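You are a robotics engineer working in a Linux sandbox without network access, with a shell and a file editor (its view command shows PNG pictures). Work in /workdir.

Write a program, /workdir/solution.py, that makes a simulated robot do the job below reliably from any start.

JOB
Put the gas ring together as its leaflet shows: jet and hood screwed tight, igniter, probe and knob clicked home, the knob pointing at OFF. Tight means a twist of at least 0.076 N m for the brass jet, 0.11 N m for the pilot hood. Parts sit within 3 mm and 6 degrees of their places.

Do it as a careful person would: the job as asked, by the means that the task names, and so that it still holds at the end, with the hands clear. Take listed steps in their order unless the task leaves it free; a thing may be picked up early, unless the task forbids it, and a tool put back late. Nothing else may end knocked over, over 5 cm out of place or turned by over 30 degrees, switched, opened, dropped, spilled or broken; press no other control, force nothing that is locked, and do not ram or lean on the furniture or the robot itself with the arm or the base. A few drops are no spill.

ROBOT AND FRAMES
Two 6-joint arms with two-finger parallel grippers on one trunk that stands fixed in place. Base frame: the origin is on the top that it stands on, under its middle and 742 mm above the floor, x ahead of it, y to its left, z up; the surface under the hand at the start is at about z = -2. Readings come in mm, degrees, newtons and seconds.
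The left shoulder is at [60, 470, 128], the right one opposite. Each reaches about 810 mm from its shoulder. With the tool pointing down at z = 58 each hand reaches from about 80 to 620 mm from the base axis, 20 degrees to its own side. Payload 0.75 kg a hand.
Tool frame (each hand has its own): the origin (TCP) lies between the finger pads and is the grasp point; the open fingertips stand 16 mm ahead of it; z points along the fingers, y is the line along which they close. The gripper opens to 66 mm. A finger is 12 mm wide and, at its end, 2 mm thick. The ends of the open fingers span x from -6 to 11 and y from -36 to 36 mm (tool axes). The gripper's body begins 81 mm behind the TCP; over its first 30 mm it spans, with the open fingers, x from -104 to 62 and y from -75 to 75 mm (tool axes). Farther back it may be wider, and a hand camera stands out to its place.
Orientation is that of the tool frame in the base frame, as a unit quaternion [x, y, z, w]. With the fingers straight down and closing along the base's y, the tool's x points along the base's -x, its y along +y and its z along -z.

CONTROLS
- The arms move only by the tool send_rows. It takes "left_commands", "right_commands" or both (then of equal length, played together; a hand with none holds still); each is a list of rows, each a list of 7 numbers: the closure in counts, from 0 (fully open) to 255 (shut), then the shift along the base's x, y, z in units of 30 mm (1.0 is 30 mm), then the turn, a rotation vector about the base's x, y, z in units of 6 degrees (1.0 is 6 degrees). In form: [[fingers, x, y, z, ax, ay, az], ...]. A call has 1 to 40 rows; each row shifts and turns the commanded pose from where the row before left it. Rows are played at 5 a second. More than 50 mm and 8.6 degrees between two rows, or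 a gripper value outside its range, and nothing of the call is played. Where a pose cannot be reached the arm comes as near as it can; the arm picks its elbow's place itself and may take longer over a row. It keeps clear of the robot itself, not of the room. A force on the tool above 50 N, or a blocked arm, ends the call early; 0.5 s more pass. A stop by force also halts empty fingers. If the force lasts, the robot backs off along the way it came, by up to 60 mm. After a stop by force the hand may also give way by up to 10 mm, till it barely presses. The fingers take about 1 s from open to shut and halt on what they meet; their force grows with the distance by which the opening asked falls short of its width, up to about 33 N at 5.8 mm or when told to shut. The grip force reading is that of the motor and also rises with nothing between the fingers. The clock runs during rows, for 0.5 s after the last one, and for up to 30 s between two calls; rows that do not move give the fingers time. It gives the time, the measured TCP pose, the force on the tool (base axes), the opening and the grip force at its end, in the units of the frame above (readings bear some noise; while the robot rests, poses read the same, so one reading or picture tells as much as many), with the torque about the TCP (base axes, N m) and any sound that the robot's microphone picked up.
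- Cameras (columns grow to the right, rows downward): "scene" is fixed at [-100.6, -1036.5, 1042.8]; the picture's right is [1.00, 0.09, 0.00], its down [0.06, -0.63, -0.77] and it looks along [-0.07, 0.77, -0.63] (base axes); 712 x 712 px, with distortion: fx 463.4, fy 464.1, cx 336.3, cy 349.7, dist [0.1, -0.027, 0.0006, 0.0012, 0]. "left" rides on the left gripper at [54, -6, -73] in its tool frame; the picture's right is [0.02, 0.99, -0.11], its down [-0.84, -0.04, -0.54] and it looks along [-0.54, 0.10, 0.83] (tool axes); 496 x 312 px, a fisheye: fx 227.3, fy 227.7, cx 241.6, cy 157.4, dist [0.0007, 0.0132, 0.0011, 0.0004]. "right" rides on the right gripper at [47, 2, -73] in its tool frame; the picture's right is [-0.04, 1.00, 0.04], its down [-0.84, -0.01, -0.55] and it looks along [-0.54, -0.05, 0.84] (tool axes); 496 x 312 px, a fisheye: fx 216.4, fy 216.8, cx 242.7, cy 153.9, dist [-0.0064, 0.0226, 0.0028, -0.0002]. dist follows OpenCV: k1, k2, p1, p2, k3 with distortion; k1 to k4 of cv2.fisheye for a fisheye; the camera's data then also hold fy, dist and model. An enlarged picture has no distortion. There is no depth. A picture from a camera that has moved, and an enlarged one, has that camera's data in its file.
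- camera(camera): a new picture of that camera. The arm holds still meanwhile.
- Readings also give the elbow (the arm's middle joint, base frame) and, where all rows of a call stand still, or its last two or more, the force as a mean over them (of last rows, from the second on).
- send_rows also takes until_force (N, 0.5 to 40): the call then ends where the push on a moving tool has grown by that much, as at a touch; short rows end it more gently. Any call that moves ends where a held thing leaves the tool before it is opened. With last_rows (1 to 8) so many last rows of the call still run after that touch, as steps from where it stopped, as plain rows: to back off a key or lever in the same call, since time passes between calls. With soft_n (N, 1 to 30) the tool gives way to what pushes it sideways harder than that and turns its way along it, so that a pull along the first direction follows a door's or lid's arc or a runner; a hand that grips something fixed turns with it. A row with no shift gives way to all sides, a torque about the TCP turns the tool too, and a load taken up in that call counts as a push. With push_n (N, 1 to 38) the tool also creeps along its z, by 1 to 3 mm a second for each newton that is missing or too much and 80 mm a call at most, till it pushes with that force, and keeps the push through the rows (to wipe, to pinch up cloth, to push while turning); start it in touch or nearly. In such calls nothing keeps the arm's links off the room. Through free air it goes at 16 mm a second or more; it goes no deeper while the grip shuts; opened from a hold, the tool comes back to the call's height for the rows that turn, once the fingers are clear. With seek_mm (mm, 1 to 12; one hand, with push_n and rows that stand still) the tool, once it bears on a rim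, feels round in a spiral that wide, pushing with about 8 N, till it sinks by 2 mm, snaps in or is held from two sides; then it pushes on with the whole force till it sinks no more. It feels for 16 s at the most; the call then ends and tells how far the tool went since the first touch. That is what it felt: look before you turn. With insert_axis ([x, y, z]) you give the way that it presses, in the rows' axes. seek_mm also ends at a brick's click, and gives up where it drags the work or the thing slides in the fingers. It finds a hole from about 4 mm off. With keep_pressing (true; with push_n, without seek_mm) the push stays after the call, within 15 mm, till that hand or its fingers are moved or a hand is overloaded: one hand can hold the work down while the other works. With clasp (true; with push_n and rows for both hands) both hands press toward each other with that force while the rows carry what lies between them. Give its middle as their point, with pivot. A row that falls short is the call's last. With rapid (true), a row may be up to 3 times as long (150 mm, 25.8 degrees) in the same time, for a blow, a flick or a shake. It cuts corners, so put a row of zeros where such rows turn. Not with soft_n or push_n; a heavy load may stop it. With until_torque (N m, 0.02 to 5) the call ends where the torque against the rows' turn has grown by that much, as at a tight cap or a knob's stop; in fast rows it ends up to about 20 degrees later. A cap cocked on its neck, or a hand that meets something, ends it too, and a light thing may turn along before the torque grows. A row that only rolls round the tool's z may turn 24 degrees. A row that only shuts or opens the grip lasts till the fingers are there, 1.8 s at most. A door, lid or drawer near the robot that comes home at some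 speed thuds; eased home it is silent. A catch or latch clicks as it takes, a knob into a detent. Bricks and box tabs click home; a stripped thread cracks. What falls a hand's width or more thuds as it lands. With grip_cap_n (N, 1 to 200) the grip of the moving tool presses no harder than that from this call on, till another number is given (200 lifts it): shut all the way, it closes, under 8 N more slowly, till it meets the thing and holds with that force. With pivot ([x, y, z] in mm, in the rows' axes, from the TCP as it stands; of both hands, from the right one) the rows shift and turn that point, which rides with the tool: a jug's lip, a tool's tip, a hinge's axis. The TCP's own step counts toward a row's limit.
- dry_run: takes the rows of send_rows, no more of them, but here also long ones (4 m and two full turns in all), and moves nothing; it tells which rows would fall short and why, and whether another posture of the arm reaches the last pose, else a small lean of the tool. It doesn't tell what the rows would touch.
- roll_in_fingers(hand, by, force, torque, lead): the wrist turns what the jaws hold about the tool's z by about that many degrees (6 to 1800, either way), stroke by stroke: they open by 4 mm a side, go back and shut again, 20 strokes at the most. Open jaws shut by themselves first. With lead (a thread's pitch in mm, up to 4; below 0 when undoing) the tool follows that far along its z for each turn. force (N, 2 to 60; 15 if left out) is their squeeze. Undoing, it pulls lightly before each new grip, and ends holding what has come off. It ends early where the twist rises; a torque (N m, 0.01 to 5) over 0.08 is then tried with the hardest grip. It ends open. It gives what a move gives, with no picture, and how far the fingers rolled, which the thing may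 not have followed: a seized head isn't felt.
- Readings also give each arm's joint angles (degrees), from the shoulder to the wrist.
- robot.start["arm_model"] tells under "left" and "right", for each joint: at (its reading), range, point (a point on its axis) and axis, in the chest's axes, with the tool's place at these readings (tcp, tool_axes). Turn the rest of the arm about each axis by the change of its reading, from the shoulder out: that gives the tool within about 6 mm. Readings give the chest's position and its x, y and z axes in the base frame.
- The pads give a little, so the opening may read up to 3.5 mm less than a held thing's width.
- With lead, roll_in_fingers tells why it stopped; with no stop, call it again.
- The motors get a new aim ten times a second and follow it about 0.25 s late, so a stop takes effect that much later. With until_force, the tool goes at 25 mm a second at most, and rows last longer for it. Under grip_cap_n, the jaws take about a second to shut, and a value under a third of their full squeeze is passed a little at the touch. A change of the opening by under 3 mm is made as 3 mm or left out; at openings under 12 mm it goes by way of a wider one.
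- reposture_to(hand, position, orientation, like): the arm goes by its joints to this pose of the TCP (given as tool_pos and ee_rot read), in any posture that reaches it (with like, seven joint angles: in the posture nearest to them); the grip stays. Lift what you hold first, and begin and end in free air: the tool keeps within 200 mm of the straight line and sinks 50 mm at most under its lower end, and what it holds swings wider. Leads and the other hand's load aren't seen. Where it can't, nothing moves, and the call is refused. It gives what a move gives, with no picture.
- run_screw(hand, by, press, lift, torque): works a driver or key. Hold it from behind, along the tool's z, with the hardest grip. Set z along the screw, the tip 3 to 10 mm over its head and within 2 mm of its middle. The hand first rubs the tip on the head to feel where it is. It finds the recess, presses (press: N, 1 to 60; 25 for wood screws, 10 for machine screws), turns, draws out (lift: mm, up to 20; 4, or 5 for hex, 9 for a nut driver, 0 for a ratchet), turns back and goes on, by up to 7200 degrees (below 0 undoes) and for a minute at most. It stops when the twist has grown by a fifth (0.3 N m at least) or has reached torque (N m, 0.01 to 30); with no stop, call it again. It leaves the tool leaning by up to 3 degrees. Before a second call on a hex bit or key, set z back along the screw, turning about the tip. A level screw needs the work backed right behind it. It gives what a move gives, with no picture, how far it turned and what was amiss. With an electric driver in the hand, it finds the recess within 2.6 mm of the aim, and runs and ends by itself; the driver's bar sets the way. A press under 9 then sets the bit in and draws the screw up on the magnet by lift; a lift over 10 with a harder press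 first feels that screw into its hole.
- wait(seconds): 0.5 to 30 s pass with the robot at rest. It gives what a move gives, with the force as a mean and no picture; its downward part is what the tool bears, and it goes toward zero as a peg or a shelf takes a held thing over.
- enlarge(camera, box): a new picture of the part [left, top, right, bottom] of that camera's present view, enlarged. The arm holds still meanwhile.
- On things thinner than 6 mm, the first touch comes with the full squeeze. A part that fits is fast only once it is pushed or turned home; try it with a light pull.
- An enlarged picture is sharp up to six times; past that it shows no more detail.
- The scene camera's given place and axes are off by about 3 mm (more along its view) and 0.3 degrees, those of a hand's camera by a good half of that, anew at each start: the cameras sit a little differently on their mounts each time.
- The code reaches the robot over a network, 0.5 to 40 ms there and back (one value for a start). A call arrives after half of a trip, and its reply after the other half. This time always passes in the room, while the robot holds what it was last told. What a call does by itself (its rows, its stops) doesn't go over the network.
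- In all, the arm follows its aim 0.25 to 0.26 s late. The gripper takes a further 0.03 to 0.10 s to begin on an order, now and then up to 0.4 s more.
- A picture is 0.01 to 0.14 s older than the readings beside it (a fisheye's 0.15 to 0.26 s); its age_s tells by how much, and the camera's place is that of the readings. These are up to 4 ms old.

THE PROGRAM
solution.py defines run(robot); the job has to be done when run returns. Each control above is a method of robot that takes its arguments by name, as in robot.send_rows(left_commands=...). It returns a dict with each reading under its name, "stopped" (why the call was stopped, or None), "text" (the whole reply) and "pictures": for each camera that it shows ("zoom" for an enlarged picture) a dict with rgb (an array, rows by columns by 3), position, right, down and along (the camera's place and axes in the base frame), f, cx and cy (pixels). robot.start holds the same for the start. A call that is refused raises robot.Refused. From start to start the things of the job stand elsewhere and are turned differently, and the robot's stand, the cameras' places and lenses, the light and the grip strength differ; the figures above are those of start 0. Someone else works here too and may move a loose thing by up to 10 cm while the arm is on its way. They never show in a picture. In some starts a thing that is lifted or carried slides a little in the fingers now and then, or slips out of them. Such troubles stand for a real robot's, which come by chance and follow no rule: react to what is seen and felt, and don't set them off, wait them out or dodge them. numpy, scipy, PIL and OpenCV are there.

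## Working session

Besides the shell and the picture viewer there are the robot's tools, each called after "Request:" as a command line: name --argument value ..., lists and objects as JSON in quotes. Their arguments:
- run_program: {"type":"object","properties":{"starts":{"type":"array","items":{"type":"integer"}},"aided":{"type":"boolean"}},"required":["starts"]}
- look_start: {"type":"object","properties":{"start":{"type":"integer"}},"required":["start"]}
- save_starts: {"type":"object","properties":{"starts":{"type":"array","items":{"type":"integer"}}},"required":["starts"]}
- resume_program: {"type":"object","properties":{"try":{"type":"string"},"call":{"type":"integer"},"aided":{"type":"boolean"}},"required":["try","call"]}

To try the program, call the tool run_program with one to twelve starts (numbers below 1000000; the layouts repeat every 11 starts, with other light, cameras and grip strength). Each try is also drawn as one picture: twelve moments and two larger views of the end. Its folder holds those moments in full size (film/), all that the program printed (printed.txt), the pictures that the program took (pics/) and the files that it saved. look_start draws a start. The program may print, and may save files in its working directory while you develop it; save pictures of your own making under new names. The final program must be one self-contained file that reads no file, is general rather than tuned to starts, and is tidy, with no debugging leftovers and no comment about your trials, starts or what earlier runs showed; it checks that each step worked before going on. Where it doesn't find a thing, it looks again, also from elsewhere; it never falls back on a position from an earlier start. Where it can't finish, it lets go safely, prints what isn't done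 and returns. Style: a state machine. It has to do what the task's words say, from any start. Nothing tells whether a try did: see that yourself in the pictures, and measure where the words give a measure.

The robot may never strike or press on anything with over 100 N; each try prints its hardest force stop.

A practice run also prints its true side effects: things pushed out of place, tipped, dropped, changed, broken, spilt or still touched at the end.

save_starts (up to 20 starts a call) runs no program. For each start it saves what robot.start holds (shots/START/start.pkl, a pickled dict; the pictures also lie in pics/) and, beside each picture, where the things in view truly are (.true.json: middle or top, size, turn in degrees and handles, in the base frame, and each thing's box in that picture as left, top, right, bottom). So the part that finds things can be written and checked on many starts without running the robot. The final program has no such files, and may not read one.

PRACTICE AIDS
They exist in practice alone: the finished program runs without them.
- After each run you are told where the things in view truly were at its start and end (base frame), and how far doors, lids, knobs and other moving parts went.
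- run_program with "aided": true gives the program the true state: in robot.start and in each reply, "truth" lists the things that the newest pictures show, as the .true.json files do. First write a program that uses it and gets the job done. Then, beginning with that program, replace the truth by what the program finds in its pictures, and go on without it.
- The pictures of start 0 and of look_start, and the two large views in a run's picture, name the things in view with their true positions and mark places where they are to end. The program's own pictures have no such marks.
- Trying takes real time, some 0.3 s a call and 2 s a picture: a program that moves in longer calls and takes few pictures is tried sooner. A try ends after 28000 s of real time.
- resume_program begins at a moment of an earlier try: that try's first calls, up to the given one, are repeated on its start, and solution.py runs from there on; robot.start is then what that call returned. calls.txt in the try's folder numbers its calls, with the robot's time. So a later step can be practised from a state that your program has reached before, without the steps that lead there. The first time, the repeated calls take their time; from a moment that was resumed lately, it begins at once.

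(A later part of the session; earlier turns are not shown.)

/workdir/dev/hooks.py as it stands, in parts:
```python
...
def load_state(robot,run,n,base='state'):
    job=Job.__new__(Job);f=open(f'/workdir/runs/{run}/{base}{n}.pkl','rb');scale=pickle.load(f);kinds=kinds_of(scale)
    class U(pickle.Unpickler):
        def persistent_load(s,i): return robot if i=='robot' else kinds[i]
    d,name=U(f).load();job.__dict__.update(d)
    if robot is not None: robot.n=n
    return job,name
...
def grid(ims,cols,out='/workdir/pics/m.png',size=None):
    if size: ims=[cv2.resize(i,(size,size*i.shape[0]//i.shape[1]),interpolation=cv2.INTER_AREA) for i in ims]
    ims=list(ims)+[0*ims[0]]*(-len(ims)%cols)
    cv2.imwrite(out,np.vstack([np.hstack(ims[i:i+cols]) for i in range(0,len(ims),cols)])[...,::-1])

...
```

```bash
cd /workdir && for s in 40 41 52 53 54 55 56 57 58 59; do echo "== $s"; grep -E "sight|inspect" runs/039_start$s/log.txt | sed -E 's/#[0-9]+//g; s/ +/ /g' | cut -c1-110; done | head -150
```

```text
== 40
 sight 0 [] [] [0. 0. 0. 0. 0. 0.]
> inspect 1934 2015.1 3357
 sight 9 [0.71 0.75 0.79] [144, 143, 128] [ 0.43 0.18 -0.39 0.14 0.02 -0. ]
 sight 6 [0.8 0.74 0.76] [144, 146, 134] [ 0.05 -0.09 0.06 -0.02 0.03 -0. ]
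 sight 8 [0.82 0.8 0.75] [136, 134, 134] [ 0.13 -0.1 -0.32 0.1 -0.04 -0. ]
 sight 7 [0.77 0.74 0.74] [139, 144, 137] [-0.17 -0.34 -0.05 0.08 0.23 -0. ]
 sight 13 [0.8] [80] [ 0.3 0.14 0.09 -0.1 -2.31 0.27]
 sight 12 [0.78 0.73 0.76] [87, 77, 78] [ 0.26 0. -0.89 0.22 -2.85 0.07]
 sight 11 [0.79] [63] [ 0.07 0.1 0.64 -0.16 -0.25 -0.07]
 sight 14 [0.73 0.78 0.81] [69, 82, 77] [ 0.1 -0.27 0.54 -0.23 -0.07 0.06]
== 41
 sight 6 [] [] [0. 0. 0. 0. 0. 0.]
 sight 7 [] [] [0. 0. 0. 0. 0. 0.]
 sight 8 [] [] [0. 0. 0. 0. 0. 0.]
 sight 11 [0.46 0.14] [46, 81] [-0.83 -0.75 -2.34 -1.49 -0.92 0.85]
 sight 12 [] [] [0. 0. 0. 0. 0. 0.]
 sight 13 [] [] [0. 0. 0. 0. 0. 0.]
 sight 14 [] [] [0. 0. 0. 0. 0. 0.]
 sight 11 [0.46 0.14] [46, 81] [-0.83 -0.75 -2.34 -1.49 -0.92 0.85]
 sight 12 [0.34] [26] [-0.01 0.04 -2.36 -0.44 -0.82 0.27]
 sight 13 [] [] [0. 0. 0. 0. 0. 0.]
 sight 14 [] [] [0. 0. 0. 0. 0. 0.]
 sight 11 [0.46 0.14] [46, 81] [-0.83 -0.75 -2.34 -1.49 -0.92 0.85]
 sight 12 [0.34] [26] [-0.01 0.04 -2.36 -0.44 -0.82 0.27]
 sight 13 [] [] [0. 0. 0. 0. 0. 0.]
 sight 14 [] [] [0. 0. 0. 0. 0. 0.]
 sight 11 [0.46 0.14] [46, 81] [-0.83 -0.75 -2.34 -1.49 -0.92 0.85]
 sight 12 [0.34] [26] [-0.01 0.04 -2.36 -0.44 -0.82 0.27]
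 sight 13 [] [] [0. 0. 0. 0. 0. 0.]
 sight 14 [] [] [0. 0. 0. 0. 0. 0.]
 sight 11 [0.46 0.14] [46, 81] [-0.83 -0.75 -2.34 -1.49 -0.92 0.85]
 sight 12 [0.34] [26] [-0.01 0.04 -2.36 -0.44 -0.82 0.27]
 sight 13 [] [] [0. 0. 0. 0. 0. 0.]
 sight 14 [] [] [0. 0. 0. 0. 0. 0.]
 sight 11 [0.46 0.14] [46, 81] [-0.83 -0.75 -2.34 -1.49 -0.92 0.85]
 sight 12 [0.34] [26] [-0.01 0.04 -2.36 -0.44 -0.82 0.27]
 sight 13 [] [] [0. 0. 0. 0. 0. 0.]
 sight 14 [] [] [0. 0. 0. 0. 0. 0.]
 sight 11 [0.46 0.14 0.35] [46, 81, 52] [-0.63 -0.55 -1.47 -1.08 -0.93 0.72]
 sight 12 [0.34] [26] [-0.01 0.04 -2.36 -0.44 -0.82 0.27]
 sight 13 [0.27 0.11] [71, 65] [ 0.21 -0.37 -1.15 -1.62 -1.77 -0.81]
 sight 14 [0.53 0.21 0.11] [71, 87, 86] [ 0.34 0.57 -1.02 -0.48 -0.42 0.58]
 sight 11 [0.46 0.14 0.35] [46, 81, 52] [-0.63 -0.55 -1.47 -1.08 -0.93 0.72]
 sight 12 [0.34] [26] [-0.01 0.04 -2.36 -0.44 -0.82 0.27]
 sight 13 [0.27 0.11] [71, 65] [ 0.21 -0.37 -1.15 -1.62 -1.77 -0.81]
 sight 14 [0.53 0.21 0.11] [71, 87, 86] [ 0.34 0.57 -1.02 -0.48 -0.42 0.58]
 sight 11 [0.46 0.14 0.35] [46, 81, 52] [-0.63 -0.55 -1.47 -1.08 -0.93 0.72]
 sight 12 [0.34] [26] [-0.01 0.04 -2.36 -0.44 -0.82 0.27]
 sight 13 [0.27 0.11] [71, 65] [ 0.21 -0.37 -1.15 -1.62 -1.77 -0.81]
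 sight 14 [0.53 0.21 0.11] [71, 87, 86] [ 0.34 0.57 -1.02 -0.48 -0.42 0.58]
 sight 11 [0.46 0.14 0.35] [46, 81, 52] [-0.63 -0.55 -1.47 -1.08 -0.93 0.72]
 sight 12 [0.34] [26] [-0.01 0.04 -2.36 -0.44 -0.82 0.27]
 sight 13 [0.27 0.11] [71, 65] [ 0.21 -0.37 -1.15 -1.62 -1.77 -0.81]
 sight 14 [0.53 0.21 0.11] [71, 87, 86] [ 0.34 0.57 -1.02 -0.48 -0.42 0.58]
 sight 11 [0.46 0.14 0.35] [46, 81, 52] [-0.63 -0.55 -1.47 -1.08 -0.93 0.72]
 sight 12 [0.34] [26] [-0.01 0.04 -2.36 -0.44 -0.82 0.27]
 sight 13 [0.27 0.11] [71, 65] [ 0.21 -0.37 -1.15 -1.62 -1.77 -0.81]
 sight 14 [0.53 0.21 0.11] [71, 87, 86] [ 0.34 0.57 -1.02 -0.48 -0.42 0.58]
 sight 11 [0.46 0.14 0.35] [46, 81, 52] [-0.63 -0.55 -1.47 -1.08 -0.93 0.72]
 sight 12 [0.34] [26] [-0.01 0.04 -2.36 -0.44 -0.82 0.27]
 sight 13 [0.27 0.11] [71, 65] [ 0.21 -0.37 -1.15 -1.62 -1.77 -0.81]
 sight 14 [0.53 0.21 0.11] [71, 87, 86] [ 0.34 0.57 -1.02 -0.48 -0.42 0.58]
 sight 11 [0.46 0.14 0.35] [46, 81, 52] [-0.63 -0.55 -1.47 -1.08 -0.93 0.72]
 sight 12 [0.34] [26] [-0.01 0.04 -2.36 -0.44 -0.82 0.27]
 sight 13 [0.37 0.27 0.11] [22, 71, 65] [ 0.18 -0.31 -0.9 -1.68 -1.99 -0.87]
 sight 14 [0.53 0.21 0.31] [71, 87, 89] [ 0.23 -0.1 -0.4 1.49 -0.27 -1.39]
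> inspect 2018 2272.7 4402
 sight 9 [0.74 0.75 0.75] [144, 150, 139] [ 0.07 0.38 0.14 0.06 -0.23 0. ]
 sight 6 [0.78 0.71 0.76] [144, 151, 144] [ 0.1 0.12 0.52 0.02 -0.33 -0. ]
 sight 8 [0.77 0.73 0.75] [144, 150, 128] [ 0.25 0.14 0.29 0.35 0.29 -0. ]
 sight 7 [0.77 0.7 0.73] [144, 148, 140] [ 0.3 -0.49 0.48 0.15 0.01 0. ]
 sight 14 [0.74 0.72] [42, 87] [ 0.24 -0.5 -0.5 -0.06 -2.7 -0.02]
 sight 11 [0.38 0.17 0.24] [52, 90, 87] [ 0.1 0.11 0.51 -1.56 -0.58 -0.71]
 sight 11 [0.38 0.17 0.24] [52, 90, 87] [ 0.1 0.11 0.51 -1.56 -0.58 -0.71]
 sight 11 [0.38 0.17 0.24] [52, 90, 87] [ 0.1 0.11 0.51 -1.56 -0.58 -0.71]
 sight 11 [0.25 0.38 0.17] [77, 52, 90] [ 0.55 0.22 -0.27 -0.62 -1.33 0.18]
 sight 11 [0.25 0.38 0.17] [77, 52, 90] [ 0.55 0.22 -0.27 -0.62 -1.33 0.18]
 sight 11 [0.25 0.38 0.17] [77, 52, 90] [ 0.55 0.22 -0.27 -0.62 -1.33 0.18]
 sight 11 [0.25 0.38 0.17] [77, 52, 90] [ 0.55 0.22 -0.27 -0.62 -1.33 0.18]
== 52
> inspect 1577 1591.7 2731
 sight 9 [0.8 0.74 0.72] [136, 143, 139] [ 0.33 0.12 0.13 -0.09 -0.41 -0. ]
 sight 6 [0.64 0.7 0.72] [144, 151, 136] [-0.24 0.2 0.14 0.16 -0.33 0. ]
 sight 8 [0.71 0.47 0.71] [144, 152, 128] [ 0.23 0.01 0.46 0.13 0.11 -0. ]
 sight 7 [0.76 0.68 0.47] [149, 147, 137] [ 0.3 -0.34 0.4 0.03 -0.35 -0. ]
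 sight 13 [0.63 0.74] [72, 79] [-0.39 0.57 2.1 0.41 -0.99 -0.39]
 sight 14 [0.74 0.68 0.75] [81, 87, 70] [ 0.12 0.33 -0.68 0.09 -0.08 -0.2 ]
 sight 12 [0.75 0.78] [88, 78] [ 0.1 0.06 -0.28 0.19 -2.22 -0.23]
> inspect 1671 1693.5 2873
 sight 9 [0.79 0.74 0.72] [136, 143, 143] [ 0.29 0.15 0.28 0.08 -0.29 0. ]
 sight 6 [0.66 0.71 0.72] [144, 151, 137] [ 0.2 0.17 0.42 -0.04 -0.5 -0. ]
 sight 8 [0.73 0.56 0.69] [144, 152, 127] [ 0.12 -0.02 0.33 0.01 0.09 0. ]
 sight 7 [0.76 0.7 0.44] [147, 132, 137] [ 0.23 -0.3 0.4 -0.05 -0.19 -0. ]
 sight 13 [0.65 0.74] [71, 79] [ 0.14 0.65 0.21 0.47 -1.93 -0.18]
 sight 14 [0.74 0.68 0.76] [80, 87, 71] [ 0.2 0.27 -0.67 -0.06 -0.11 -0.25]
 sight 12 [0.75 0.78] [88, 78] [ 0.22 0.14 -0.47 0.38 -2.21 -0.12]
 sight 11 [0.74 0.76 0.74] [87, 81, 57] [-0.06 0.06 0.04 -0.13 -2.6 -0.15]
> inspect 1754 1784.4 3021
 sight 9 [0.68 0.72 0.72] [144, 151, 143] [ 0.53 0.22 0.56 0.08 -0.73 -0. ]
 sight 6 [0.74 0.7 0.71] [144, 151, 140] [-0.09 0.15 0.22 -0.22 -0.09 0. ]
 sight 8 [0.75 0.43 0.69] [144, 152, 129] [ 0.13 0.12 0.38 0.25 0.37 -0. ]
 sight 7 [0.74 0.7 0.57] [144, 137, 139] [ 0.21 -0.15 0.38 0.3 -0.13 0. ]
 sight 13 [0.63 0.71] [72, 83] [-0.41 0.52 1.6 0.44 -1.13 -0.22]
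 sight 14 [0.68 0.77 0.77] [84, 64, 88] [ 0.17 0.19 -0.83 -0.33 -0.08 -0.28]
 sight 12 [0.75 0.68 0.8 ] [80, 65, 79] [ 0.01 0.12 -0.02 0.03 -2.27 -0.05]
 sight 11 [0.73 0.74] [87, 56] [ 0.26 0.39 -0.01 -0.08 -2.89 -0.22]
== 53
 sight 11 [0.47 0.12] [62, 75] [-0.01 0.2 0.02 0.78 -1.22 -0.62]
 sight 12 [] [] [0. 0. 0. 0. 0. 0.]
 sight 13 [] [] [0. 0. 0. 0. 0. 0.]
 sight 14 [] [] [0. 0. 0. 0. 0. 0.]
 sight 11 [0.47 0.12 0.38] [62, 75, 50] [-0.1 0.28 0.26 1.43 -1.54 -1.85]
 sight 12 [0.21] [89] [ 0.11 -0.08 2.91 0.11 -0.45 -1.43]
 sight 13 [] [] [0. 0. 0. 0. 0. 0.]
 sight 14 [] [] [0. 0. 0. 0. 0. 0.]
 sight 11 [0.47 0.12 0.38] [62, 75, 50] [-0.1 0.28 0.26 1.43 -1.54 -1.85]
 sight 12 [0.21] [89] [ 0.11 -0.08 2.91 0.11 -0.45 -1.43]
 sight 13 [] [] [0. 0. 0. 0. 0. 0.]
 sight 14 [] [] [0. 0. 0. 0. 0. 0.]
 sight 11 [0.47 0.12 0.38] [62, 75, 50] [-0.1 0.28 0.26 1.43 -1.54 -1.85]
 sight 12 [0.21] [89] [ 0.11 -0.08 2.91 0.11 -0.45 -1.43]
 sight 13 [] [] [0. 0. 0. 0. 0. 0.]
 sight 14 [] [] [0. 0. 0. 0. 0. 0.]
 sight 11 [0.47 0.12 0.38] [62, 75, 50] [-0.1 0.28 0.26 1.43 -1.54 -1.85]
 sight 12 [0.21] [89] [ 0.11 -0.08 2.91 0.11 -0.45 -1.43]
 sight 13 [] [] [0. 0. 0. 0. 0. 0.]
 sight 14 [] [] [0. 0. 0. 0. 0. 0.]
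 sight 11 [0.47 0.12 0.38] [62, 75, 50] [-0.1 0.28 0.26 1.43 -1.54 -1.85]
 sight 12 [0.21] [89] [ 0.11 -0.08 2.91 0.11 -0.45 -1.43]
 sight 13 [] [] [0. 0. 0. 0. 0. 0.]
 sight 14 [] [] [0. 0. 0. 0. 0. 0.]
 sight 11 [0.47 0.12 0.38] [62, 75, 50] [-0.1 0.28 0.26 1.43 -1.54 -1.85]
 sight 12 [0.23 0.23 0.35] [48, 51, 82] [-0.31 -0.02 -1.14 -1.11 -2.43 -0.94]
 sight 13 [0.33 0.22 0.08] [74, 59, 86] [-0.56 0.18 -1.09 -0.92 -0.81 -0.36]
 sight 14 [0.33] [61] [ 0.54 -0.4 -0.88 1.83 2.58 -1.04]
 sight 11 [0.47 0.12 0.38] [62, 75, 50] [-0.1 0.28 0.26 1.43 -1.54 -1.85]
 sight 12 [0.23 0.23 0.35] [48, 51, 82] [-0.31 -0.02 -1.14 -1.11 -2.43 -0.94]
 sight 13 [0.33 0.22 0.08] [74, 59, 86] [-0.56 0.18 -1.09 -0.92 -0.81 -0.36]
 sight 14 [0.33] [61] [ 0.54 -0.4 -0.88 1.83 2.58 -1.04]
 sight 11 [0.47 0.12 0.38] [62, 75, 50] [-0.1 0.28 0.26 1.43 -1.54 -1.85]
 sight 12 [0.23 0.23 0.35] [48, 51, 82] [-0.31 -0.02 -1.14 -1.11 -2.43 -0.94]
 sight 13 [0.33 0.22 0.08] [74, 59, 86] [-0.56 0.18 -1.09 -0.92 -0.81 -0.36]
 sight 14 [0.33] [61] [ 0.54 -0.4 -0.88 1.83 2.58 -1.04]
 sight 11 [0.47 0.12 0.38] [62, 75, 50] [-0.1 0.28 0.26 1.43 -1.54 -1.85]
 sight 12 [0.23 0.23 0.35] [48, 51, 82] [-0.31 -0.02 -1.14 -1.11 -2.43 -0.94]
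 sight 13 [0.33 0.22 0.08] [74, 59, 86] [-0.56 0.18 -1.09 -0.92 -0.81 -0.36]
 sight 14 [0.33] [61] [ 0.54 -0.4 -0.88 1.83 2.58 -1.04]
 sight 11 [0.47 0.12 0.38] [62, 75, 50] [-0.1 0.28 0.26 1.43 -1.54 -1.85]
 sight 12 [0.23 0.23 0.35] [48, 51, 82] [-0.31 -0.02 -1.14 -1.11 -2.43 -0.94]
```

```bash
cd /workdir && cat dev/t19.py | head -20; grep -n "" runs/039_start41/log.txt | sed -n '/> plan 13[0-9][0-9]/,/> search 1398/p' | cut -d: -f2- | sed -E 's/ +/ /g' | cut -c1-160 | tail -22;  grep -n "" runs/039_start53/log.txt | sed -n '/> plan 12[0-9][0-9]/,/> search 1246/p' | cut -d: -f2- | sed -E 's/ +/ /g' | cut -c1-160 | tail -22
```

```text
from hooks import *
run=sys.argv[1];a,b=int(sys.argv[2]),int(sys.argv[3]);side=sys.argv[4]
for i,(name,k,r) in enumerate(records(run)):
    if a<=i<=b and name!='enlarge':
        print(i,name,len(k.get(side+'_commands',[])),r['time'],np.array(r[side+'_tool_pos']),np.array(r[side+'_ft_force']),np.array(r[side+'_ft_torque']),r[side+'_width'],extra(r))
    if i>b: break
> plan 1355 1356.4 2433
PLAN support 14 cost 0.0 L to 14 True lean 0 [193.67 -6.25 25.12] [190.54 141.45 25.12]
> approach 1355 1356.4 2433
#208 part 0.75 1.0 [ 1.29 -0.22 0.63 0.12 -1.65 0.24]
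#209 part 0.76 1.0 [ 0.31 -0.05 0.87 -0.08 0.07 -0.12]
> take 1363 1370.3 2443
 at part -1.6 [ 0.48 -0.24 1.55 0.06 0.09 0.06] [ 0.3 -3.2 3.9]
#210 held 0.74 8.9 [ 0.41 -0.63 -0.08 0.11 -0.46 -0.63]
> lift 1378 1381.2 2454
 socket [0.85 0.44] [-0.8 1. -7.3]
#211 held 0.72 8.9 [-1.63 0.42 1.18 -0.16 -0.51 0.35]
> carry 1396 1394.2 2480
 [1397 send_rows] ['stopped in row 5 (left hand): the held thing left the tool; the commanded pose is now the measured one']
carry: the left arm was stopped: stopped in row 5 (left hand): the held thing left the tool; the commanded pose is now the measured one
> recover 1397 1398.7 2484
> search 1398 1399.6 2484
> plan 1208 1223.0 2175
PLAN support 14 cost 0.0 L to 14 True lean 0 [204.47 86.29 28.29] [189. 230.13 28.29]
> approach 1208 1223.0 2175
#134 part 0.76 1.0 [ 0.71 -0.28 0.23 -0.05 -1.21 -0.07]
#135 part 0.76 1.0 [ 0.46 -0.09 1.12 -0.03 0.14 -0.13]
> take 1216 1238.2 2184
 at part 0.2 [ 0.29 -0.04 -0.23 -0.02 0.02 0.08] [ 0.5 -0.8 4.5]
#136 held 0.73 8.8 [-0.02 0.19 0.49 -0.05 -0.91 -0.34]
> lift 1226 1245.8 2195
 socket [0.8 0.33] [-1.2 1.2 -7.5]
#137 held 0.72 8.8 [-0.29 -0.09 0.54 0.23 0.26 0.13]
> carry 1244 1259.2 2221
 [1245 send_rows] ['stopped in row 3 (left hand): the held thing left the tool; the commanded pose is now the measured one']
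carry: the left arm was stopped: stopped in row 3 (left hand): the held thing left the tool; the commanded pose is now the measured one
> recover 1245 1263.4 2224
> search 1246 1264.3 2224
```

```bash
cd /workdir && python3 dev/t19.py 039_start41 1368 1398 left | cut -c1-170; python3 dev/t19.py 039_start53 1218 1246 left | cut -c1-170
```

```text
1368 send_rows 1 1374.0 [196.8  -0.6  96.9] [0.  0.7 3.1] [0.06 0.03 0.  ] 25.1 []
1369 send_rows 1 1374.8 [196.7   0.1  92.6] [-0.6  1.8  1.9] [-0.07 -0.02  0.  ] 25.1 []
1370 send_rows 1 1375.5 [196.7  -0.4  90.4] [ 1.4 -2.   4.2] [ 0.22  0.07 -0.02] 25.1 []
1371 send_rows 1 1376.2 [196.5  -0.   86.5] [0.  3.  1.6] [-0.15 -0.07  0.02] 25.1 []
1372 send_rows 1 1376.9 [196.1  -0.1  85.3] [ 1.4 -0.9  3.5] [0.24 0.08 0.02] 25.1 []
1373 send_rows 1 1377.6 [196.1  -0.1  85.3] [ 1.4 -2.   2.6] [ 0.28  0.09 -0.01] 25.1 []
1374 send_rows 1 1378.3 [196.   -0.5  85.1] [ 0.8 -2.7  3.4] [ 0.24  0.11 -0.01] 25.1 []
1375 send_rows 1 1379.0 [195.7  -1.   82.9] [ 0.3 -3.2  3.9] [0.26 0.08 0.01] 25.1 []
1376 send_rows 1 1380.2 [195.8  -1.1  82.5] [ 1.1 -1.6  4. ] [ 0.21  0.08 -0.04] 8.9 []
1377 wait 0 1381.2 [195.8  -1.1  82.5] [ 0.5 -0.9  4.9] [ 0.21  0.04 -0.03] 8.9 []
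1380 send_rows 1 1384.0 [195.3  -1.4  85.3] [-0.3  5.7 -5. ] [-0.27 -0.02  0.  ] 8.9 []
1381 send_rows 1 1384.7 [195.5  -1.6  87.3] [-1.2  5.  -6. ] [-0.29  0.01 -0.02] 8.9 []
1382 send_rows 1 1385.4 [195.5  -1.6  88.5] [-0.9  3.8 -6.4] [-0.27 -0.01  0.01] 8.9 []
1383 send_rows 1 1386.1 [195.3  -1.2  90. ] [-1.1  2.9 -6.2] [-0.29 -0.02  0.02] 8.9 []
1384 send_rows 1 1386.8 [195.6  -1.6  91.5] [ 2.  -5.9 -3.8] [ 0.08 -0.03  0.01] 8.9 []
1385 send_rows 1 1387.5 [195.4  -1.4  91.9] [-2.   0.7 -7.4] [-0.29 -0.12 -0.02] 8.9 []
1386 send_rows 1 1388.2 [195.5  -1.2  94.3] [-0.2  1.3 -6.9] [-0.31  0.02  0.01] 8.9 []
1387 send_rows 1 1388.9 [195.7  -1.3  96.4] [-1.   0.3 -7.1] [-0.33 -0.02 -0.04] 8.9 []
1388 send_rows 1 1389.7 [195.5  -0.5  98.9] [-1.2  1.8 -5.9] [-0.25 -0.01  0.01] 8.9 []
1389 send_rows 1 1390.4 [195.9  -0.8 102.5] [-0.4  1.1 -7. ] [-0.24  0.03  0.05] 8.9 []
1390 send_rows 1 1391.1 [195.6  -1.3 104.2] [-0.9  2.2 -7.3] [-0.24 -0.14  0.  ] 8.9 []
1391 send_rows 1 1391.8 [196.1  -1.5 106.6] [-1.2  1.8 -7. ] [-0.21 -0.13  0.02] 8.9 []
1392 send_rows 1 1392.5 [195.9  -1.1 108.1] [-0.2  1.1 -7.3] [-0.24 -0.14  0.  ] 8.9 []
1393 send_rows 1 1393.2 [195.9  -1.1 110. ] [-0.3  1.9 -7.8] [-0.22 -0.07  0.  ] 8.9 []
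1394 wait 0 1394.2 [195.9  -1.1 110. ] [-0.8  1.  -7.3] [-0.24 -0.15  0.01] 8.9 []
1397 send_rows 19 1398.7 [194.9   0.6 183. ] [ 2.5 -4.3  2.4] [0.13 0.12 0.03] 0.0 ['stopped in row 5 (left hand): the held thing left the tool; the commanded pose is now
1398 send_rows 2 1399.6 [194.9   0.6 183. ] [ 2.5 -5.1  2.3] [ 0.12  0.08 -0.02] 0.0 []
1218 send_rows 1 1239.8 [206.4  81.   98. ] [ 0.4 -0.4  3.5] [ 0.1  -0.04 -0.04] 25.3 []
1219 send_rows 1 1240.6 [206.4  79.2  93.5] [ 0.9 -1.7  4.2] [0.24 0.03 0.01] 25.3 []
1220 send_rows 1 1241.3 [205.9  80.8  91. ] [ 0.9 -1.2  3.3] [ 0.2   0.09 -0.03] 25.3 []
1221 send_rows 1 1242.1 [206.2  80.2  88.4] [ 1.6 -2.5  3.8] [ 0.23  0.05 -0.02] 25.3 []
1222 send_rows 1 1242.8 [205.8  79.9  86.6] [ 1.2 -2.   4.1] [0.18 0.14 0.02] 25.3 []
1223 send_rows 1 1243.6 [205.4  79.8  84.9] [ 0.5 -0.8  4.5] [0.2  0.14 0.01] 25.3 []
1224 send_rows 1 1244.7 [205.   78.9  84.3] [ 1.5 -2.5  4.2] [ 0.23  0.15 -0.02] 8.8 []
1225 wait 0 1245.8 [205.   78.9  84.3] [ 1.1 -2.6  5.1] [0.2  0.14 0.01] 8.8 []
1228 send_rows 1 1248.6 [204.9  79.1  86.5] [-0.5  3.3 -5.7] [-0.25 -0.13  0.  ] 8.8 []
1229 send_rows 1 1249.3 [204.9  79.1  87.6] [ 1.1 -2.5 -5.6] [ 0.04 -0.12  0.  ] 8.8 []
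1230 send_rows 1 1250.1 [204.9  79.1  87.9] [ 0.   0.5 -7.3] [-0.25 -0.2  -0.02] 8.8 []
1231 send_rows 1 1250.8 [204.8  78.7  89.1] [ 0.  -0.1 -7.5] [-0.14 -0.02 -0.02] 8.8 []
1232 send_rows 1 1251.5 [204.5  78.8  90. ] [ 0.1 -0.2 -7.3] [-0.29 -0.08  0.03] 8.8 []
1233 send_rows 1 1252.3 [204.7  78.9  92.3] [ 0.4  0.3 -7.2] [-0.27 -0.07  0.  ] 8.8 []
1234 send_rows 1 1253.0 [204.8  78.4  97.5] [ 1.5 -2.8 -4.2] [ 0.03 -0.06 -0.01] 8.8 []
1235 send_rows 1 1253.8 [204.7  78.9  98.5] [ 1.6 -0.4 -6.3] [-0.22 -0.06 -0.02] 8.8 []
1236 send_rows 1 1254.5 [204.3  79.6 100.9] [-0.7  1.2 -6.7] [-0.2  -0.08 -0.01] 8.8 []
1237 send_rows 1 1255.2 [204.5  79.1 102.7] [-1.1  0.8 -6.9] [-0.24 -0.09 -0.02] 8.8 []
1238 send_rows 1 1256.0 [204.7  78.7 105.3] [-0.4 -0.4 -7.2] [-0.23 -0.07  0.  ] 8.8 []
1239 send_rows 1 1256.7 [204.1  79.9 107.8] [-0.4  0.9 -7.2] [-0.2  -0.09  0.02] 8.8 []
1240 send_rows 1 1257.5 [205.2  78.9 110.2] [-1.   1.4 -6.8] [-0.25 -0.09  0.  ] 8.8 []
1241 send_rows 1 1258.2 [205.4  78.7 111.3] [ 0.1  1.1 -7. ] [-0.22 -0.09 -0.01] 8.8 []
1242 wait 0 1259.2 [205.4  78.5 111.7] [-1.2  1.2 -7.5] [-0.2  -0.08  0.02] 8.8 []
1245 send_rows 19 1263.4 [204.7  79.  159.6] [-0.3  1.  -0.6] [-0.06  0.07  0.  ] 0.0 ['stopped in row 3 (left hand): the held thing left the tool; the commanded pose is 
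1246 send_rows 2 1264.3 [204.8  79.6 160. ] [-1.5  5.3 -4.7] [-0.18 -0.09  0.  ] 0.0 []
```

```bash
cd /workdir && cat dev/t7.py; sed -n '/> search 1398/,/> survey 1764/p' runs/039_start41/log.txt | grep -v sight | sed -E 's/ +/ /g; s/#[0-9]+//g' | cut -c1-200 | head -60; ls runs/039_start41/film runs/039_start41/stock*
```

```text
import sys; sys.path.insert(0,'/workdir/dev')
from hooks import *
# usage: run n n n ... -> raw pictures of these calls (next enlarge at or after n)
ims=[]
args=sys.argv[1:]
while args:
    run=args.pop(0);ns=[]
    while args and args[0].isdigit(): ns.append(int(args.pop(0)))
    n0=states_of(run)[0]
    for i,(name,k,r) in enumerate(records(run)):
        if not ns: break
        if name=='enlarge' and n0+i>=ns[0]:
            ns.pop(0);im=np.ascontiguousarray((255*(r['pictures']['zoom']['rgb']/255)**.7).astype(np.uint8))
            cv2.putText(im,'%s %d'%(run[-4:],n0+i),(4,22),0,.7,(255,255,0),2);ims.append(im)
grid(ims,min(len(ims),3 if len(ims) in (5,6,9) else 4),size=400)
> search 1398 1399.6 2484
> take_stock 1423 1428.4 2509
 found support 0.66 [257.65 -71.94 -8.17] [ 0.89 -0.15 0.44] True
> examine 1423 1428.4 2513
 settled support 0.28 [273.54 -67.63 51.59] [-0.22 -0. 0.98] 9.2
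> take_stock 1445 1448.3 2578
 review support 0.66 [0.65]
 found support 0.7 [562.16 165.78 -8.39] [0.22 0.96 0.14] True
> examine 1445 1448.3 2589
 settled support 0.26 [572.36 147.53 26.59] [-0.18 -0.14 0.97] -15.4
> take_stock 1469 1503.1 2657
 review support 0.66 [0.65]
 review knob 0.79 [0.79 0.79]
 found support 0.56 [ 20.47 -45.23 52.45] [-0.94 -0.07 -0.35] True
> examine 1469 1503.1 2667
 [1479 send_rows] ["right hand out of reach, approached as far as the arm can: row 25 (row 25: the arm would meet the robot's body; short by 14.0 mm and 0.0 degrees)"]
 [1480 send_rows] ["right hand out of reach, approached as far as the arm can: row 1 (row 1: the arm would meet the robot's body; short by 21.0 mm and 1.0 degrees)"]
 settled support 0.28 [ 3.68 -31.02 56.62] [-0.01 0.08 1. ] 18.8
> take_stock 1494 1561.0 2760
 review support 0.66 [0.65 0.76]
 review knob 0.79 [0.79 0.79]
 found support 0.64 [ -4.16 -323. 14.68] [-0.09 0.91 0.41] True
> examine 1494 1561.0 2781
 settled support 0.23 [ -54.97 -317.48 40.09] [-0.5 0.27 0.82] -4.9
> take_stock 1516 1610.5 2872
 review support 0.7 [0.65 0.76]
 review knob 0.79 [0.79 0.79]
 found support 0.67 [446.23 545.63 -8.29] [ 0.08 -1. 0.05] True
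> examine 1516 1610.5 2900
 settled support 0.31 [458.28 550.35 33.05] [ 0.47 -0. 0.88] 7.8
> take_stock 1540 1664.9 2969
 review support 0.7 [0.65 0.76]
 review knob 0.79 [0.79 0.79]
 found support 0.61 [51.9 6.56 35.13] [ 0.06 0.07 -1. ] True
> examine 1540 1664.9 2990
> examine 1540 1664.9 2990
> survey 1540 1664.9 2990
> take_stock 1649 1757.2 3080
 review support 0.74 [0.78 0.7 0.77]
 review support 0.7 [0.71 0.75]
 review support 0.76 [0.74 0.73 0.51]
 review knob 0.79 [0.79 0.79 0.78]
 found support 0.69 [ 694.92 -354.37 36.86] [ 0.02 -0.81 -0.59] True
> examine 1649 1757.2 3153
 settled support 0.19 [ 704.11 -344.29 37.83] [ 0.41 -0.89 0.22] 37.7
> take_stock 1672 1809.8 3230
 review support 0.77 [0.78 0.7 0.77]
 review support 0.73 [0.71 0.75]
 review support 0.73 [0.74 0.73 0.51]
 review knob 0.79 [0.79 0.79 0.78]
 found support 0.68 [ 270.17 -361.56 17.2 ] [-0.47 0.88 -0.12] True
> examine 1672 1809.8 3307
 settled support 0.27 [ 281.93 -345.66 5.59] [-0.05 -0.99 0.13] 1.7
> take_stock 1694 1856.0 3377
 review support 0.77 [0.78 0.7 0.77]
 review support 0.73 [0.71 0.75]
 review support 0.73 [0.74 0.73 0.51]
 review knob 0.79 [0.79 0.79 0.78]
 found support 0.69 [ 458.62 -410.13 35.74] [ 0.13 -0.04 -0.99] True
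> examine 1694 1856.0 3471
runs/039_start41/stock110.pkl
runs/039_start41/stock1423.pkl
runs/039_start41/stock1445.pkl
runs/039_start41/stock1469.pkl
runs/039_start41/stock1494.pkl
runs/039_start41/stock1516.pkl
runs/039_start41/stock1540.pkl
runs/039_start41/stock1649.pkl
runs/039_start41/stock167.pkl
runs/039_start41/stock1672.pkl
runs/039_start41/stock1694.pkl
runs/039_start41/stock1717.pkl
runs/039_start41/stock1742.pkl
runs/039_start41/stock1764.pkl
runs/039_start41/stock1867.pkl
runs/039_start41/stock2389.pkl
runs/039_start41/stock2412.pkl
runs/039_start41/stock2436.pkl
runs/039_start41/stock2459.pkl
runs/039_start41/stock2484.pkl
runs/039_start41/stock2507.pkl
runs/039_start41/stock2610.pkl
runs/039_start41/stock2634.pkl
runs/039_start41/stock852.pkl

runs/039_start41/film:
00_0s.png
01_56s.png
02_150s.png
03_270s.png
04_429s.png
05_661s.png
06_1002s.png
07_1234s.png
08_1537s.png
09_1940s.png
10_2650s.png
11_3008s.png
```

View /workdir/runs/039_start41/film.png

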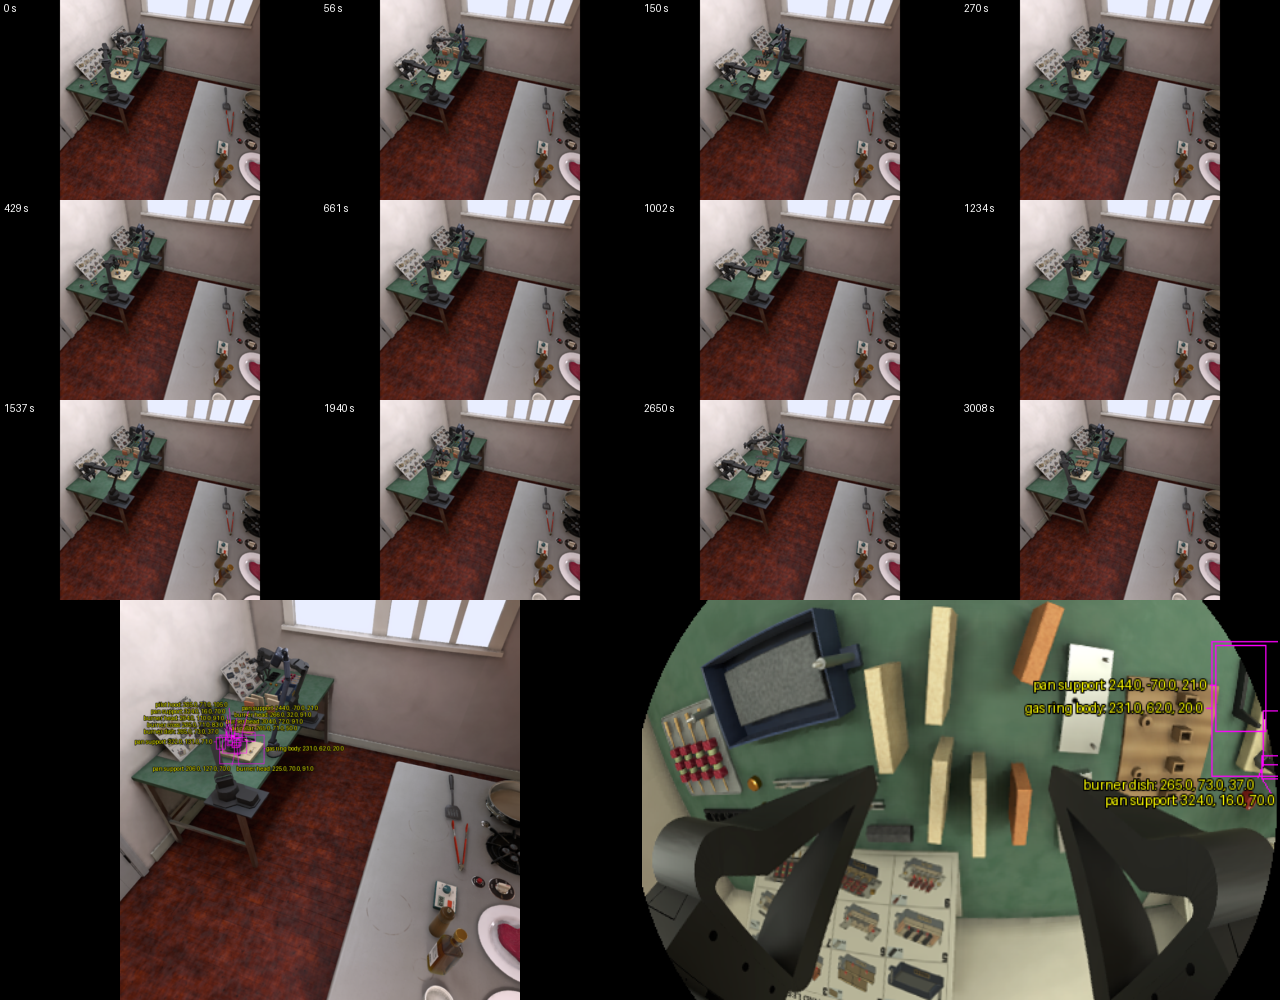

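```bash
cd /workdir && sed -n '/> search 1246/,/> survey 1390/p' runs/039_start53/log.txt | grep -v -E "sight|review" | sed -E 's/ +/ /g; s/#[0-9]+//g' | cut -c1-130 | head -12; cat > dev/t36.py <<'E'
import sys; sys.path.insert(0,'/workdir/dev')
from hooks import *
ims=[]
args=sys.argv[1:]
for run,n in zip(args[::2],args[1::2]):
    job,_=load_state(None,run,int(n),'stock')
    for p in job.pictures[-15:][4::5]:
        ims.append(np.ascontiguousarray((255*(p.rgb/255)**.6).astype(np.uint8)))
grid(ims,3,size=420)
E
ls runs/039_start53/stock* | tr '\n' ' '; python3 dev/t36.py 039_start41 1423 039_start41 1445 039_start53 $(ls runs/039_start53/stock12* | head -1 | grep -oE '[0-9]+.pkl' | cut -d. -f1)
```

```text
> search 1246 1264.3 2224
> take_stock 1269 1280.1 2240
 found support 0.53 [239.86 92.46 86.51] [ 0.72 -0.5 -0.49] True
> examine 1269 1280.1 2243
 settled support 0.28 [230.7 133.06 66.29] [ 0.7 -0.13 -0.71] 18.7
> take_stock 1292 1301.8 2307
 found support 0.52 [ 0.84 -154.17 48.28] [ 0.8 -0.53 -0.28] True
> examine 1292 1301.8 2317
 settled support 0.14 [ -2.87 -134.41 82.8 ] [ 0.5 -0.56 -0.66] 41.0
> take_stock 1317 1365.6 2421
 found support 0.55 [-77.79 32.72 15.97] [ 0.84 -0.35 0.41] True
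> examine 1317 1365.6 2429
runs/039_start53/stock105.pkl runs/039_start53/stock1269.pkl runs/039_start53/stock1292.pkl runs/039_start53/stock1317.pkl runs/039_start53/stock1342.pkl runs/039_start53/stock1365.pkl runs/039_start53/stock1390.pkl runs/039_start53/stock1494.pkl runs/039_start53/stock1517.pkl runs/039_start53/stock1540.pkl runs/039_start53/stock1562.pkl runs/039_start53/stock1586.pkl runs/039_start53/stock1609.pkl runs/039_start53/stock163.pkl runs/039_start53/stock1700.pkl runs/039_start53/stock1726.pkl runs/039_start53/stock1751.pkl runs/039_start53/stock1775.pkl runs/039_start53/stock1799.pkl runs/039_start53/stock1823.pkl runs/039_start53/stock2185.pkl 
```

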